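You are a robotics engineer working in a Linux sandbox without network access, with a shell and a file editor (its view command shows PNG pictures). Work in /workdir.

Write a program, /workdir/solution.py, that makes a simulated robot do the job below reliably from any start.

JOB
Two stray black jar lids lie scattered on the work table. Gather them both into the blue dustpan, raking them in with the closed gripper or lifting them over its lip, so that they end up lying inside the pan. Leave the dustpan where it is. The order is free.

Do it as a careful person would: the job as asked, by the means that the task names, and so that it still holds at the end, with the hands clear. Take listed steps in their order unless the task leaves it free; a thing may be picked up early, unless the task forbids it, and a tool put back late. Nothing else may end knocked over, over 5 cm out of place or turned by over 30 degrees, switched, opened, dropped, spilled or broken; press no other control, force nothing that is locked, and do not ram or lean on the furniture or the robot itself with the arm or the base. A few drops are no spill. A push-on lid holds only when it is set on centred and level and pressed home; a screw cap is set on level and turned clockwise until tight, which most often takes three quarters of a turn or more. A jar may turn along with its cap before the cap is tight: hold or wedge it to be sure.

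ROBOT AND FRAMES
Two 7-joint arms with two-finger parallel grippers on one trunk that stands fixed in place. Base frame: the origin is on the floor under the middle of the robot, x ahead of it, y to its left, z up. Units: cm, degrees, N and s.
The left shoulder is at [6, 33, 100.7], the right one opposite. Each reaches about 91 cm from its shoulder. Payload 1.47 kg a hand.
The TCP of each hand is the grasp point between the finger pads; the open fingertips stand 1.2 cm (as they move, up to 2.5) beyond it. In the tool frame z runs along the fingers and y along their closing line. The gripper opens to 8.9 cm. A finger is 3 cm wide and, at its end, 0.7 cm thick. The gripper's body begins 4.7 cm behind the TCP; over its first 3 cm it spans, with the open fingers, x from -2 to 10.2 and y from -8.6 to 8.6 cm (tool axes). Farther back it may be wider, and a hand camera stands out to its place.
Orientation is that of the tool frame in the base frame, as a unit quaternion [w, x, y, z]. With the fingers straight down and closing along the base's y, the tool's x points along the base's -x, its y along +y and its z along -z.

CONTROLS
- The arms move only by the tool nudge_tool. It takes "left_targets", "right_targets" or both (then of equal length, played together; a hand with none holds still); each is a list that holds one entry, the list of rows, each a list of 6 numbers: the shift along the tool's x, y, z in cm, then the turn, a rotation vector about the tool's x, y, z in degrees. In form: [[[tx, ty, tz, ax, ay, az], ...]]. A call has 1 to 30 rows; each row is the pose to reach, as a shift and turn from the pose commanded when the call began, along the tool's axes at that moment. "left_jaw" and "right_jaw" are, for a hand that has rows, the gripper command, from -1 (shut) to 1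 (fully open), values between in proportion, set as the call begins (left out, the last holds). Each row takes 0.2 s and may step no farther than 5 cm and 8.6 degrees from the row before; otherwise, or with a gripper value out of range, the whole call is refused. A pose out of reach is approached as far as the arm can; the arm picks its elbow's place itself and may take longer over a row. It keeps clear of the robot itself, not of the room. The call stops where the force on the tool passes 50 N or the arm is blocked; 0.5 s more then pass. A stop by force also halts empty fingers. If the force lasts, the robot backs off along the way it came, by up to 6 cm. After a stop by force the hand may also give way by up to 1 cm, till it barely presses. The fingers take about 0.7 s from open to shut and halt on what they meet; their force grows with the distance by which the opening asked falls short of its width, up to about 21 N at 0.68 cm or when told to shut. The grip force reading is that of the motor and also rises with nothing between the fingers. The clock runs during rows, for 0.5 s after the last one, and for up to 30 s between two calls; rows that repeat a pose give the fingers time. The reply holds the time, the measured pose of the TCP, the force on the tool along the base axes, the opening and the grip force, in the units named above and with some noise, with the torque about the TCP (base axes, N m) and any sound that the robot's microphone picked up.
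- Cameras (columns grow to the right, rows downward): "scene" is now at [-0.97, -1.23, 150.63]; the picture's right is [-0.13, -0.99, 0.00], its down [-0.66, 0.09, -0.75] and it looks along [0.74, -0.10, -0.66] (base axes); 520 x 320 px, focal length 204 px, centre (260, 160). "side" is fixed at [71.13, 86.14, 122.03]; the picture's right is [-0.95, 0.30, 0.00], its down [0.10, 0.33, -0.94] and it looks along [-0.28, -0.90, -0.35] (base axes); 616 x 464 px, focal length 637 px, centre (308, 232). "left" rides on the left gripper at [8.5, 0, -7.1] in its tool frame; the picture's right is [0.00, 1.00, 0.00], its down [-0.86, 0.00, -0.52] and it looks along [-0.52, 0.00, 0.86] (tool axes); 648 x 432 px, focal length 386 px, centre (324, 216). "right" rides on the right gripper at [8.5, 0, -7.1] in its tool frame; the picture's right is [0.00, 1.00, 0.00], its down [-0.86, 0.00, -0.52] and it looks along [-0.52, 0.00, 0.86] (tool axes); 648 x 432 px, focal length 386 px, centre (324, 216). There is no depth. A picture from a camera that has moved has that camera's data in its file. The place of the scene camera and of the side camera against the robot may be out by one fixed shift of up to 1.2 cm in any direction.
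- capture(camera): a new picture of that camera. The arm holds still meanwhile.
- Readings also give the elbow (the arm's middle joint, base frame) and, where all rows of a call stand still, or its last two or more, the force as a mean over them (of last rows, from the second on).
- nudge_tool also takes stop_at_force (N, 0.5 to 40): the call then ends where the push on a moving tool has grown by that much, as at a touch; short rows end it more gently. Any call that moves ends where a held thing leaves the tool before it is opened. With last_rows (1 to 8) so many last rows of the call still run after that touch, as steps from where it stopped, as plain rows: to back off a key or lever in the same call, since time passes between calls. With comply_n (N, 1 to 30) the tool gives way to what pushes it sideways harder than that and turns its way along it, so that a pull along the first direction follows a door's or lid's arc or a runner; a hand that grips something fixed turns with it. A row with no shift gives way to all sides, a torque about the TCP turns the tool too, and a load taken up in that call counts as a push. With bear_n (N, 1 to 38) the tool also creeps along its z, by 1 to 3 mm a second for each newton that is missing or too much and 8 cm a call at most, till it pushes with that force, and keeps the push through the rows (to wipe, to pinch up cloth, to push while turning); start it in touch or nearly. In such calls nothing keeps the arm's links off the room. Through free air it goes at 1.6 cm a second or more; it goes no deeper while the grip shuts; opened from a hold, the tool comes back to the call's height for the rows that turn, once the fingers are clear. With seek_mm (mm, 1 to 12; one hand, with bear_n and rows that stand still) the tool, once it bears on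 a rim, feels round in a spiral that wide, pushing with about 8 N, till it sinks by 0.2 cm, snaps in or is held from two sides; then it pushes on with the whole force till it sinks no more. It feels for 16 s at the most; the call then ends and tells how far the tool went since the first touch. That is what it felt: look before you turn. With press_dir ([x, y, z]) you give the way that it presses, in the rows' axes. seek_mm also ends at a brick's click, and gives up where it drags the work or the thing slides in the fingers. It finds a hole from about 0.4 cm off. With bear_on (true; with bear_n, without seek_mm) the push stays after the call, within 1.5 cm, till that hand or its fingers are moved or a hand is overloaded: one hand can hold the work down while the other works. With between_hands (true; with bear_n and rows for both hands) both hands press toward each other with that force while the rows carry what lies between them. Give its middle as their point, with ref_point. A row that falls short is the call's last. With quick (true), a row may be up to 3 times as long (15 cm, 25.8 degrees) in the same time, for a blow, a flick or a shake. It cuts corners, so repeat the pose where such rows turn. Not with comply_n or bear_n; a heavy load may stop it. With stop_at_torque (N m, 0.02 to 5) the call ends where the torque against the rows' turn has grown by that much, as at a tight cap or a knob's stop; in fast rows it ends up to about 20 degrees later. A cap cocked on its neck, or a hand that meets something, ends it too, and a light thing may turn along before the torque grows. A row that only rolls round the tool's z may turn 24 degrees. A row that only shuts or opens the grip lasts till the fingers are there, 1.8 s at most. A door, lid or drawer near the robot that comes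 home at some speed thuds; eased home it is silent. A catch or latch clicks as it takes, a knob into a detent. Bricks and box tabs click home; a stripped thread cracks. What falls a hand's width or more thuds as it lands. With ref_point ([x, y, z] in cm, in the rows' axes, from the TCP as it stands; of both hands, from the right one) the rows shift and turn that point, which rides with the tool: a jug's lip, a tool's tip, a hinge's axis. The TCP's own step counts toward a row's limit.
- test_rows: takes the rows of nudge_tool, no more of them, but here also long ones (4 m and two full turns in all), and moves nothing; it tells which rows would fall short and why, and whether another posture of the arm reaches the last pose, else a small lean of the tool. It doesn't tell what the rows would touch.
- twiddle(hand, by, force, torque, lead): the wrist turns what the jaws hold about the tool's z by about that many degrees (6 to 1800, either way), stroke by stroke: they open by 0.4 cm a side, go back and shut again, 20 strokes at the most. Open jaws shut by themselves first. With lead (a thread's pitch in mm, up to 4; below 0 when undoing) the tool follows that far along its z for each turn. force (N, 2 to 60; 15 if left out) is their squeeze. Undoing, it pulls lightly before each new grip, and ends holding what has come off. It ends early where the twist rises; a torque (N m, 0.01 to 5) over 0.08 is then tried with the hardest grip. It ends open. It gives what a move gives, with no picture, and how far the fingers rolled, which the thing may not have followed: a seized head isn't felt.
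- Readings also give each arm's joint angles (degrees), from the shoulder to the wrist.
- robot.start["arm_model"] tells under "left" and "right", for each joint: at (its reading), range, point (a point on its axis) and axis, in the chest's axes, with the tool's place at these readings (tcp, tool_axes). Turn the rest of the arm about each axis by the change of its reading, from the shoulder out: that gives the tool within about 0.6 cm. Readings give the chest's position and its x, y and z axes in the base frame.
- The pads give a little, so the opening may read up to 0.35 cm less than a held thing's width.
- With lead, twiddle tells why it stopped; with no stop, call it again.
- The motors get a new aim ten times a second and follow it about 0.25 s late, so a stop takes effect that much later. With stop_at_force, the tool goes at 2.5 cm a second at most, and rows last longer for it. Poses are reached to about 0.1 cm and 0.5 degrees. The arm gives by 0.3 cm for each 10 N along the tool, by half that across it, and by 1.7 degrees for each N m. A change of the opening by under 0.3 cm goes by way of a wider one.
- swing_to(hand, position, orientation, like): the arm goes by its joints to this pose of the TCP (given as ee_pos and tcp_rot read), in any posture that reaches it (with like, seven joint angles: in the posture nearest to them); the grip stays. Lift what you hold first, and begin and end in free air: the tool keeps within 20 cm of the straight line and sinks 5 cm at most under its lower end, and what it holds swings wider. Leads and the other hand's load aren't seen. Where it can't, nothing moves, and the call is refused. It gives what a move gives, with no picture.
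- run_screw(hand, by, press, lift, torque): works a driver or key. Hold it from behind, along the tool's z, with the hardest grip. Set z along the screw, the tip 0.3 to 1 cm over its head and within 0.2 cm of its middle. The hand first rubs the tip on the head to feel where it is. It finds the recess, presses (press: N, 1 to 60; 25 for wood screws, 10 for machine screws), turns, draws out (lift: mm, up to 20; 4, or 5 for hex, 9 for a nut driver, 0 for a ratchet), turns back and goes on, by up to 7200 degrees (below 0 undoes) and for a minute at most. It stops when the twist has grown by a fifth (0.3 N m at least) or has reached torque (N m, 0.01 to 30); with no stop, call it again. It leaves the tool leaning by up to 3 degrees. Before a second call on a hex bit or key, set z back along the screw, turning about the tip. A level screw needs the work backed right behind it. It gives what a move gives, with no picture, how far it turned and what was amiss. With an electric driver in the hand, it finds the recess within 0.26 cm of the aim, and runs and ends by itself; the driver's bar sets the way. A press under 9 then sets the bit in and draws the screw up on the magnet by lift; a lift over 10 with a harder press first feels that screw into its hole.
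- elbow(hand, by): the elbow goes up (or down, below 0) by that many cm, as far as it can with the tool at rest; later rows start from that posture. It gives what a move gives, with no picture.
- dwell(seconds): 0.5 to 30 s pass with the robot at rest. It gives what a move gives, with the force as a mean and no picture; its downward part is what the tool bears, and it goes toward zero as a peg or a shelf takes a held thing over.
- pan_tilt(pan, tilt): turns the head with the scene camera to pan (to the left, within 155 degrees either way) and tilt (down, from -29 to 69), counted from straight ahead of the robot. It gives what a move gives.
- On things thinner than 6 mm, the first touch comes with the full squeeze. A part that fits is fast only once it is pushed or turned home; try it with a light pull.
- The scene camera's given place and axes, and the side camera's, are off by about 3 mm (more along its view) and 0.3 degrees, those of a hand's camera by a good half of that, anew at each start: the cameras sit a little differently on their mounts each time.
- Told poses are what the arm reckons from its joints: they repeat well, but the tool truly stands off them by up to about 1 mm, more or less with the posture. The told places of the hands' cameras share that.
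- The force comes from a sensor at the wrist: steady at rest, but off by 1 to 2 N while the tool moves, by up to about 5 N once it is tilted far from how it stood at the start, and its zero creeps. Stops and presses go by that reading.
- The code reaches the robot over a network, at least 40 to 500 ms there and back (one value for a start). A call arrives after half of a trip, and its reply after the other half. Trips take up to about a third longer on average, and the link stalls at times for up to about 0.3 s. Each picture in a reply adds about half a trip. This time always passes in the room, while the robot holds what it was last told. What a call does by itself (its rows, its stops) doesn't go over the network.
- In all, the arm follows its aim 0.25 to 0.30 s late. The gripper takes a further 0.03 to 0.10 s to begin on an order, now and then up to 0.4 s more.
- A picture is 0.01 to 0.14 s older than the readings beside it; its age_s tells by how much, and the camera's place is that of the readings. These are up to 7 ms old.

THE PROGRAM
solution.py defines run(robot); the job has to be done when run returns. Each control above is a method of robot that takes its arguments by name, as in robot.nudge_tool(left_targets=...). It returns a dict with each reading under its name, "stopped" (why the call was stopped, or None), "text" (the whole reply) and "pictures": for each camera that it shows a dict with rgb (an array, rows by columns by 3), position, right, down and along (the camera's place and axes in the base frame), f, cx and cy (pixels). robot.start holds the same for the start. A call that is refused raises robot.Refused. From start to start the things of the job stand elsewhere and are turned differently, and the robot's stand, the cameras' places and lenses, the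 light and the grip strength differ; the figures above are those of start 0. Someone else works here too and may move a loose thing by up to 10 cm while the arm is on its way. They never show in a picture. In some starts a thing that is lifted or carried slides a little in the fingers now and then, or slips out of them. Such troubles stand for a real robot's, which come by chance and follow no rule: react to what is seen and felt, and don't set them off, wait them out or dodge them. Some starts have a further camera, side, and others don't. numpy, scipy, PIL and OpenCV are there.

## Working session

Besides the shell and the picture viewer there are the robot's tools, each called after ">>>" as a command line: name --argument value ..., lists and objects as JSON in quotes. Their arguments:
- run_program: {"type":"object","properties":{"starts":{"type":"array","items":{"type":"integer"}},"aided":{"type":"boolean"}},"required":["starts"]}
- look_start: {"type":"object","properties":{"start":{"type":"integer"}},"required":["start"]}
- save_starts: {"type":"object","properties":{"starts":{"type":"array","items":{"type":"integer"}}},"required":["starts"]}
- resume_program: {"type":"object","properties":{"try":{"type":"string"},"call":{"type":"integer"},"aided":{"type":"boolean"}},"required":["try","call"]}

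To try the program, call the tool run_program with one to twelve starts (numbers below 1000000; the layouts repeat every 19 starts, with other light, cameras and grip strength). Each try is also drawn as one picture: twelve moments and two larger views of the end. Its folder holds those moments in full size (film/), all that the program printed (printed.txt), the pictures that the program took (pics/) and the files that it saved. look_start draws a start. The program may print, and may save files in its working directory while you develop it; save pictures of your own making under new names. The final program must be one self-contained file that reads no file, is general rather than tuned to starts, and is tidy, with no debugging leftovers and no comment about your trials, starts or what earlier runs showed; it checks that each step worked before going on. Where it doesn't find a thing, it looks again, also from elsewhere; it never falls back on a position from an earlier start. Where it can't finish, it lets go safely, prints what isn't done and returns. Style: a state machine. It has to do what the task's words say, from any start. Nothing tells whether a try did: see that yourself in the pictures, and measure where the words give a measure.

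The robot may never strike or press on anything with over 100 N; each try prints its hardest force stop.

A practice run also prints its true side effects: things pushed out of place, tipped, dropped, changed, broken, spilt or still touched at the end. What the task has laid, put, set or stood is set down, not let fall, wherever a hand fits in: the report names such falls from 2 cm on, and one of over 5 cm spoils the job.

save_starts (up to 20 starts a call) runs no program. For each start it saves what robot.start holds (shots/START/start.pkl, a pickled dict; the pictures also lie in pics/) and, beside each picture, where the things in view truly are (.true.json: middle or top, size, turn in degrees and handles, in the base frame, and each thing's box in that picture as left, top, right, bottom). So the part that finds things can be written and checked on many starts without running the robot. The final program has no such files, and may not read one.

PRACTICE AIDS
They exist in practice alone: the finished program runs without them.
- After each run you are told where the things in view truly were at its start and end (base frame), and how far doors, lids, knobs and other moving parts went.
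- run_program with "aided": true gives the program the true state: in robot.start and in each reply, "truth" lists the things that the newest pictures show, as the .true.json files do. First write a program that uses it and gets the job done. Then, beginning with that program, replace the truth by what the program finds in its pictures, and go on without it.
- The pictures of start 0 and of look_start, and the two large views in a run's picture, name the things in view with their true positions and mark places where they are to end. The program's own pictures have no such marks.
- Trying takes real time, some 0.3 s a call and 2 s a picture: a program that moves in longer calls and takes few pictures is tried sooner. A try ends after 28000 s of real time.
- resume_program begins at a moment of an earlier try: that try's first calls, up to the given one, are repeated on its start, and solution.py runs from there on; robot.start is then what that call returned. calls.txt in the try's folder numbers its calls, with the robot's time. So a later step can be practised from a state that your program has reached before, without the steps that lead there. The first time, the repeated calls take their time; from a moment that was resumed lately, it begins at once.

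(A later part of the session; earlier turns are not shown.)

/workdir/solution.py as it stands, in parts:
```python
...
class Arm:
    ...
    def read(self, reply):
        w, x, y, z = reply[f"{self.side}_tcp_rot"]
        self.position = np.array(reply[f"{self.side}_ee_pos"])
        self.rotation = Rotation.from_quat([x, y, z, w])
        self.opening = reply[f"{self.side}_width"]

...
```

>>> run_program --starts '[7321,48213,90417,123457,250006,333338,471129,560021,688882,777779,854310,999983]'

```text
start 7321: the program ran to its end; ended at 122 s after 69 calls; force stops 0; side effects: none; picture: runs/014_start7321/film.png
truly, at the start (base frame, cm): jar lid middle [57.0, -12.0, 82.5], turned -90.0 degrees; dustpan top [58.4, 25.1, 82.5], turned 87.0 degrees; jar lid middle [68.0, -18.0, 82.5], turned -90.0 degrees; dustpan middle [58.2, 21.3, 85.2], turned 87.0 degrees
truly, at the end (base frame, cm): jar lid middle [53.9, 26.0, 82.9], turned -57.0 degrees; dustpan top [58.4, 25.1, 82.5], turned 87.0 degrees; jar lid middle [62.3, 26.0, 82.9], turned -51.0 degrees; dustpan middle [58.2, 21.3, 85.2], turned 87.0 degrees; pigment jar middle [80.1, -15.2, 84.3], turned -35.0 degrees; pigment jar middle [81.0, -23.7, 84.3], turned 85.0 degrees; pigment jar middle [84.4, -19.0, 84.3], turned -70.0 degrees; pigment jar middle [85.2, -12.9, 84.3], turned -170.0 degrees
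truly, parts that move: lid drawer slides from 0 (shut) to 360 (open) mm: 0 at the start, 0 to 0 on the way, 0 at the end
Done: both lids lie in the dustpan.

start 48213: the program ran to its end; ended at 94 s after 67 calls; force stops 0; side effects: none; picture: runs/014_start48213/film.png
truly, at the start (base frame, cm): jar lid middle [57.0, -12.0, 82.5], turned -90.0 degrees; dustpan top [62.0, 20.0, 82.5], turned -90.0 degrees; jar lid middle [68.0, -18.0, 82.5], turned -90.0 degrees; dustpan middle [62.0, 23.8, 85.2], turned -90.0 degrees
truly, at the end (base frame, cm): jar lid middle [66.3, 19.9, 82.9], turned -61.0 degrees; dustpan top [61.9, 21.1, 82.5], turned -91.0 degrees; jar lid middle [56.9, 20.2, 82.9], turned -68.0 degrees; dustpan middle [62.0, 24.9, 85.2], turned -91.0 degrees; pigment jar middle [80.1, -15.2, 84.3], turned -35.0 degrees; pigment jar middle [81.0, -23.7, 84.3], turned 85.0 degrees; pigment jar middle [84.4, -19.0, 84.3], turned -70.0 degrees; pigment jar middle [85.2, -12.9, 84.3], turned -170.0 degrees
truly, parts that move: lid drawer slides from 0 (shut) to 360 (open) mm: 0 at the start, 0 to 0 on the way, 0 at the end
CARRY: stopped in row 9 (right hand): the held thing left the tool; the commanded pose is now the measured one
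Done: both lids lie in the dustpan.

start 90417: the program ran to its end; ended at 101 s after 69 calls; force stops 0; side effects: none; picture: runs/014_start90417/film.png
truly, at the start (base frame, cm): jar lid middle [62.0, -7.0, 82.5], turned -90.0 degrees; dustpan top [67.0, 25.0, 82.5], turned -90.0 degrees; jar lid middle [73.0, -13.0, 82.5], turned -90.0 degrees; dustpan middle [67.0, 28.8, 85.2], turned -90.0 degrees
truly, at the end (base frame, cm): jar lid middle [62.5, 24.0, 82.9], turned -64.0 degrees; dustpan top [67.0, 25.0, 82.5], turned -90.0 degrees; jar lid middle [71.5, 24.0, 82.9], turned -57.0 degrees; dustpan middle [67.0, 28.8, 85.2], turned -90.0 degrees; pigment jar middle [85.1, -10.2, 84.3], turned -35.0 degrees; pigment jar middle [86.0, -18.7, 84.3], turned 85.0 degrees
truly, parts that move: lid drawer slides from 0 (shut) to 360 (open) mm: 0 at the start, 0 to 0 on the way, 0 at the end
Done: both lids lie in the dustpan.

start 123457: the program ran to its end; ended at 103 s after 69 calls; force stops 0; side effects: none; picture: runs/014_start123457/film.png
truly, at the start (base frame, cm): jar lid middle [67.0, -17.0, 82.5], turned -90.0 degrees; dustpan top [72.0, 15.0, 82.5], turned -90.0 degrees; jar lid middle [78.0, -23.0, 82.5], turned -90.0 degrees; dustpan middle [72.0, 18.8, 85.2], turned -90.0 degrees
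truly, at the end (base frame, cm): jar lid middle [67.7, 13.4, 82.9], turned -69.0 degrees; dustpan top [72.1, 15.0, 82.5], turned -90.0 degrees; jar lid middle [76.2, 15.2, 82.9], turned -31.0 degrees; dustpan middle [72.1, 18.8, 85.2], turned -90.0 degrees
truly, parts that move: lid drawer slides from 0 (shut) to 360 (open) mm: 0 at the start, 0 to 0 on the way, 0 at the end
Done: both lids lie in the dustpan.

start 250006: the program ran to its end; ended at 108 s after 69 calls; force stops 0; side effects: none; picture: runs/014_start250006/film.png
truly, at the start (base frame, cm): jar lid middle [67.0, -12.0, 82.5], turned -90.0 degrees; dustpan top [70.3, 21.3, 82.5], turned 91.0 degrees; jar lid middle [78.0, -18.0, 82.5], turned -90.0 degrees
truly, at the end (base frame, cm): jar lid middle [74.6, 22.4, 82.9], turned -63.0 degrees; dustpan top [70.3, 21.3, 82.5], turned 91.0 degrees; jar lid middle [65.5, 22.2, 82.9], turned -78.0 degrees; dustpan middle [70.4, 17.5, 85.2], turned 91.0 degrees
truly, parts that move: lid drawer slides from 0 (shut) to 360 (open) mm: 0 at the start, 0 to 0 on the way, 0 at the end
Done: both lids lie in the dustpan.

start 333338: the program ran to its end; ended at 94 s after 53 calls; force stops 0; side effects: none; picture: runs/014_start333338/film.png
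truly, at the start (base frame, cm): jar lid middle [62.0, -17.0, 82.5], turned -90.0 degrees; dustpan top [62.7, 19.5, 82.5], turned 88.0 degrees; jar lid middle [73.0, -23.0, 82.5], turned -90.0 degrees; dustpan middle [62.6, 15.7, 85.2], turned 88.0 degrees
truly, at the end (base frame, cm): jar lid middle [66.8, 20.3, 82.9], turned -60.0 degrees; dustpan top [62.7, 19.5, 82.5], turned 88.0 degrees; jar lid middle [56.9, 19.7, 82.9], turned -89.0 degrees; dustpan middle [62.6, 15.7, 85.2], turned 88.0 degrees; pigment jar middle [85.1, -20.2, 84.3], turned -35.0 degrees
truly, parts that move: lid drawer slides from 0 (shut) to 360 (open) mm: 0 at the start, 0 to 0 on the way, 0 at the end
Done: both lids lie in the dustpan.

start 471129: the program ran to its end; ended at 90 s after 53 calls; force stops 0; side effects: none; picture: runs/014_start471129/film.png
truly, at the start (base frame, cm): jar lid middle [62.0, -12.0, 82.5], turned -90.0 degrees; dustpan top [67.0, 20.0, 82.5], turned -90.0 degrees; jar lid middle [73.0, -18.0, 82.5], turned -90.0 degrees; dustpan middle [67.0, 23.8, 85.2], turned -90.0 degrees
truly, at the end (base frame, cm): jar lid middle [71.2, 19.1, 82.9], turned -63.0 degrees; dustpan top [67.0, 20.0, 82.5], turned -90.0 degrees; jar lid middle [62.2, 18.2, 82.9], turned -60.0 degrees; dustpan middle [67.0, 23.8, 85.2], turned -90.0 degrees; pigment jar middle [85.1, -15.2, 84.3], turned -35.0 degrees
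truly, parts that move: lid drawer slides from 0 (shut) to 360 (open) mm: 0 at the start, 0 to 0 on the way, 0 at the end
Done: both lids lie in the dustpan.

start 560021: the program ran to its end; ended at 208 s after 109 calls; force stops 0; side effects: none; picture: runs/014_start560021/film.png
truly, at the start (base frame, cm): jar lid middle [62.0, -7.0, 82.5], turned -90.0 degrees; dustpan top [67.0, 25.0, 82.5], turned -90.0 degrees; jar lid middle [73.0, -13.0, 82.5], turned -90.0 degrees; dustpan middle [67.0, 28.8, 85.2], turned -90.0 degrees
truly, at the end (base frame, cm): jar lid middle [62.2, 23.8, 82.9], turned -58.0 degrees; dustpan top [67.0, 25.0, 82.5], turned -90.0 degrees; jar lid middle [71.2, 24.0, 82.9], turned -63.0 degrees; dustpan middle [67.0, 28.8, 85.2], turned -90.0 degrees; pigment jar middle [85.1, -10.2, 84.3], turned -35.0 degrees; pigment jar middle [86.0, -18.7, 84.3], turned 85.0 degrees
truly, parts that move: lid drawer slides from 0 (shut) to 360 (open) mm: 0 at the start, 0 to 0 on the way, 0 at the end
CARRY: stopped in row 8 (left hand): the held thing left the tool; the commanded pose is now the measured one
CARRY: stopped in row 7 (left hand): the held thing left the tool; the commanded pose is now the measured one
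CARRY: stopped in row 5 (left hand): the held thing left the tool; the commanded pose is now the measured one
Done: both lids lie in the dustpan.

start 688882: the program ran to its end; ended at 72 s after 53 calls; force stops 0; side effects: none; picture: runs/014_start688882/film.png
truly, at the start (base frame, cm): jar lid middle [62.0, -12.0, 82.5], turned -90.0 degrees; dustpan top [67.0, 20.0, 82.5], turned -90.0 degrees; jar lid middle [73.0, -18.0, 82.5], turned -90.0 degrees; dustpan middle [67.0, 23.8, 85.2], turned -90.0 degrees
truly, at the end (base frame, cm): jar lid middle [71.8, 19.0, 82.9], turned -64.0 degrees; dustpan top [67.0, 20.0, 82.5], turned -90.0 degrees; jar lid middle [62.3, 18.0, 82.9], turned -61.0 degrees; dustpan middle [67.0, 23.8, 85.2], turned -90.0 degrees; pigment jar middle [85.1, -15.2, 84.3], turned -35.0 degrees
truly, parts that move: lid drawer slides from 0 (shut) to 360 (open) mm: 0 at the start, 0 to 0 on the way, 0 at the end
Done: both lids lie in the dustpan.

start 777779: the program ran to its end; ended at 185 s after 95 calls; force stops 0; side effects: none; picture: runs/014_start777779/film.png
truly, at the start (base frame, cm): jar lid middle [67.0, -17.0, 82.5], turned -90.0 degrees; dustpan top [72.0, 15.0, 82.5], turned -90.0 degrees; jar lid middle [78.0, -23.0, 82.5], turned -90.0 degrees
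truly, at the end (base frame, cm): jar lid middle [66.8, 13.4, 82.9], turned -68.0 degrees; dustpan top [72.1, 15.2, 82.5], turned -90.0 degrees; jar lid middle [76.1, 15.4, 82.9], turned -11.0 degrees; dustpan middle [72.1, 19.0, 85.2], turned -90.0 degrees
truly, parts that move: lid drawer slides from 0 (shut) to 360 (open) mm: 0 at the start, 0 to 0 on the way, 0 at the end
CARRY: stopped in row 13 (left hand): the held thing left the tool; the commanded pose is now the measured one
CARRY: stopped in row 8 (left hand): the held thing left the tool; the commanded pose is now the measured one
Done: both lids lie in the dustpan.

start 854310: the program ran to its end; ended at 148 s after 81 calls; force stops 0; side effects: none; picture: runs/014_start854310/film.png
truly, at the start (base frame, cm): jar lid middle [67.0, -7.0, 82.5], turned -90.0 degrees; dustpan top [69.8, 23.1, 82.5], turned -81.0 degrees; jar lid middle [78.0, -13.0, 82.5], turned -90.0 degrees; dustpan middle [69.2, 26.8, 85.2], turned -81.0 degrees
truly, at the end (base frame, cm): jar lid middle [75.0, 22.7, 82.9], turned -109.0 degrees; dustpan top [69.8, 23.1, 82.5], turned -81.0 degrees; jar lid middle [65.6, 21.2, 82.9], turned -62.0 degrees; dustpan middle [69.2, 26.8, 85.2], turned -81.0 degrees
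truly, parts that move: lid drawer slides from 0 (shut) to 360 (open) mm: 0 at the start, 0 to 0 on the way, 0 at the end
CARRY: stopped in row 10 (left hand): the held thing left the tool; the commanded pose is now the measured one
Done: both lids lie in the dustpan.

start 999983: the program ran to its end; ended at 153 s after 81 calls; force stops 0; side effects: none; picture: runs/014_start999983/film.png
truly, at the start (base frame, cm): jar lid middle [67.0, -7.0, 82.5], turned -90.0 degrees; dustpan top [69.8, 23.1, 82.5], turned -81.0 degrees; jar lid middle [78.0, -13.0, 82.5], turned -90.0 degrees
truly, at the end (base frame, cm): jar lid middle [74.1, 23.8, 82.9], turned -40.0 degrees; dustpan top [69.8, 23.1, 82.5], turned -81.0 degrees; jar lid middle [65.5, 21.3, 82.9], turned -63.0 degrees; dustpan middle [69.2, 26.8, 85.2], turned -81.0 degrees
truly, parts that move: lid drawer slides from 0 (shut) to 360 (open) mm: 0 at the start, 0 to 0 on the way, 0 at the end
CARRY: stopped in row 11 (right hand): the held thing left the tool; the commanded pose is now the measured one
Done: both lids lie in the dustpan.
```

```bash
cd /workdir && wc -l solution.py && python3 -c "import ast;ast.parse(open('solution.py').read());print('ok')" && grep -n -i -E "truth|open\(|pickle|debug|imwrite|\.save|start ?[0-9]|trial|TODO" solution.py; ls runs | tail -15; ls runs/014_start48213
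```

```text
1096 solution.py
ok
013_start1916
013_start1917
013_start1918
014_start123457
014_start250006
014_start333338
014_start471129
014_start48213
014_start560021
014_start688882
014_start7321
014_start777779
014_start854310
014_start90417
014_start999983
calls.txt
film
film.png
pics
printed.txt
solution.py
```

View /workdir/runs/014_start48213/film.png

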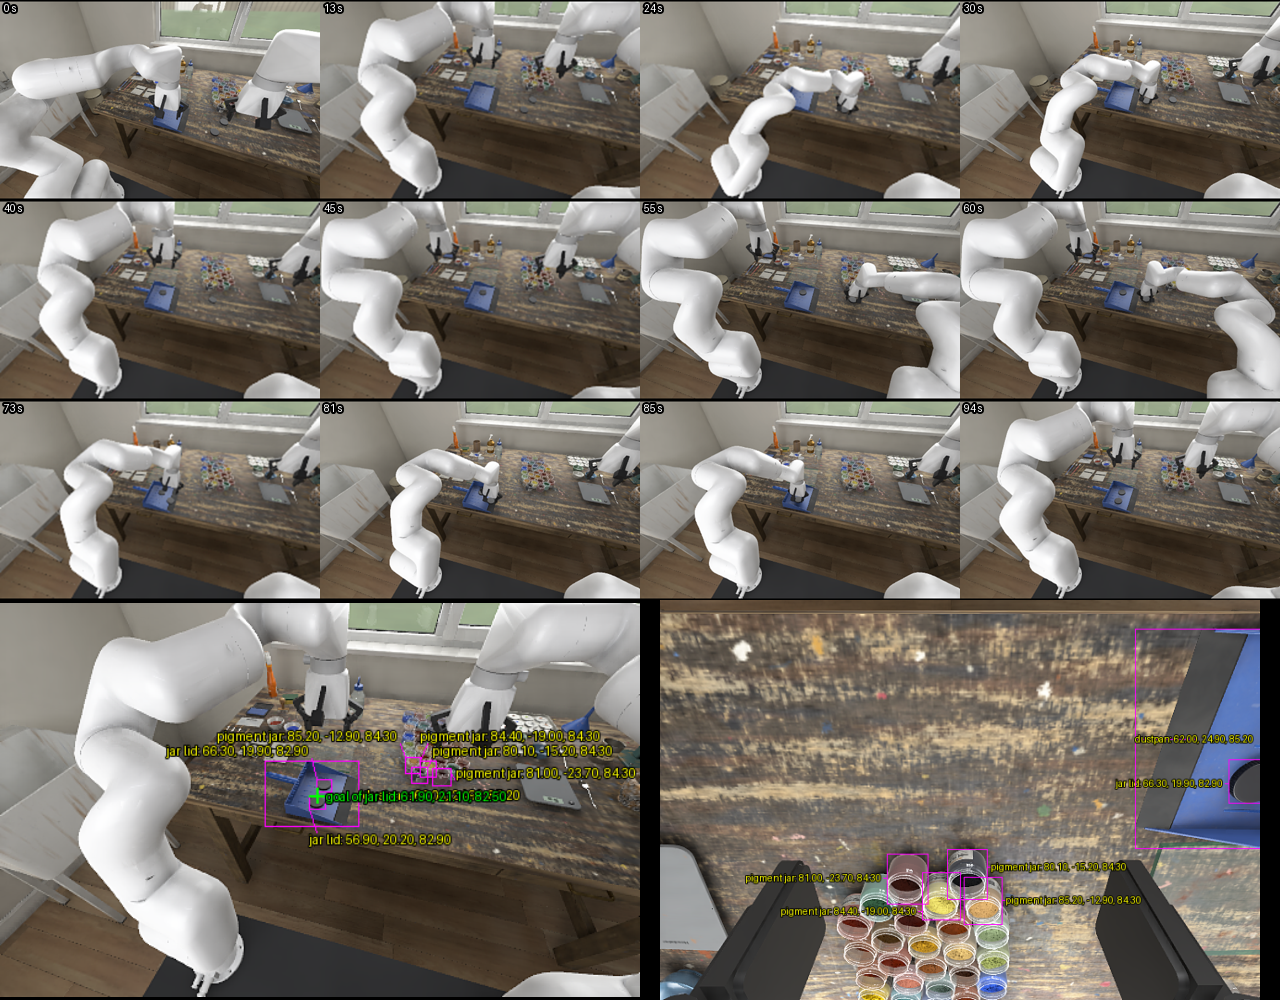

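```bash
cd /workdir && for d in runs/012_* runs/013_* runs/014_*; do cmp -s solution.py $d/solution.py && echo same || echo DIFF $d; done | sort | uniq -c; cat runs/014_start48213/printed.txt; echo ---; for d in runs/012_* runs/013_* runs/014_*; do echo "$d: $(grep -c -i slip $d/printed.txt) | $(tail -1 $d/printed.txt)"; done
```

```text
     31 same
CARRY: stopped in row 9 (right hand): the held thing left the tool; the commanded pose is now the measured one
Done: both lids lie in the dustpan.
---
runs/012_start1900: 0 | Done: both lids lie in the dustpan.
runs/012_start1901: 0 | Done: both lids lie in the dustpan.
runs/012_start1902: 0 | Done: both lids lie in the dustpan.
runs/012_start1903: 0 | Done: both lids lie in the dustpan.
runs/012_start1904: 0 | Done: both lids lie in the dustpan.
runs/012_start1905: 0 | Done: both lids lie in the dustpan.
runs/012_start1906: 0 | Done: both lids lie in the dustpan.
runs/012_start1907: 0 | Done: both lids lie in the dustpan.
runs/012_start1908: 0 | Done: both lids lie in the dustpan.
runs/012_start1909: 0 | Done: both lids lie in the dustpan.
runs/013_start1910: 0 | Done: both lids lie in the dustpan.
runs/013_start1911: 0 | Done: both lids lie in the dustpan.
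runs/013_start1912: 0 | Done: both lids lie in the dustpan.
runs/013_start1913: 0 | Done: both lids lie in the dustpan.
runs/013_start1914: 0 | Done: both lids lie in the dustpan.
runs/013_start1915: 0 | Done: both lids lie in the dustpan.
runs/013_start1916: 0 | Done: both lids lie in the dustpan.
runs/013_start1917: 0 | Done: both lids lie in the dustpan.
runs/013_start1918: 0 | Done: both lids lie in the dustpan.
runs/014_start123457: 0 | Done: both lids lie in the dustpan.
runs/014_start250006: 0 | Done: both lids lie in the dustpan.
runs/014_start333338: 0 | Done: both lids lie in the dustpan.
runs/014_start471129: 0 | Done: both lids lie in the dustpan.
runs/014_start48213: 0 | Done: both lids lie in the dustpan.
runs/014_start560021: 0 | Done: both lids lie in the dustpan.
runs/014_start688882: 0 | Done: both lids lie in the dustpan.
runs/014_start7321: 0 | Done: both lids lie in the dustpan.
runs/014_start777779: 0 | Done: both lids lie in the dustpan.
runs/014_start854310: 0 | Done: both lids lie in the dustpan.
runs/014_start90417: 0 | Done: both lids lie in the dustpan.
runs/014_start999983: 0 | Done: both lids lie in the dustpan.
```

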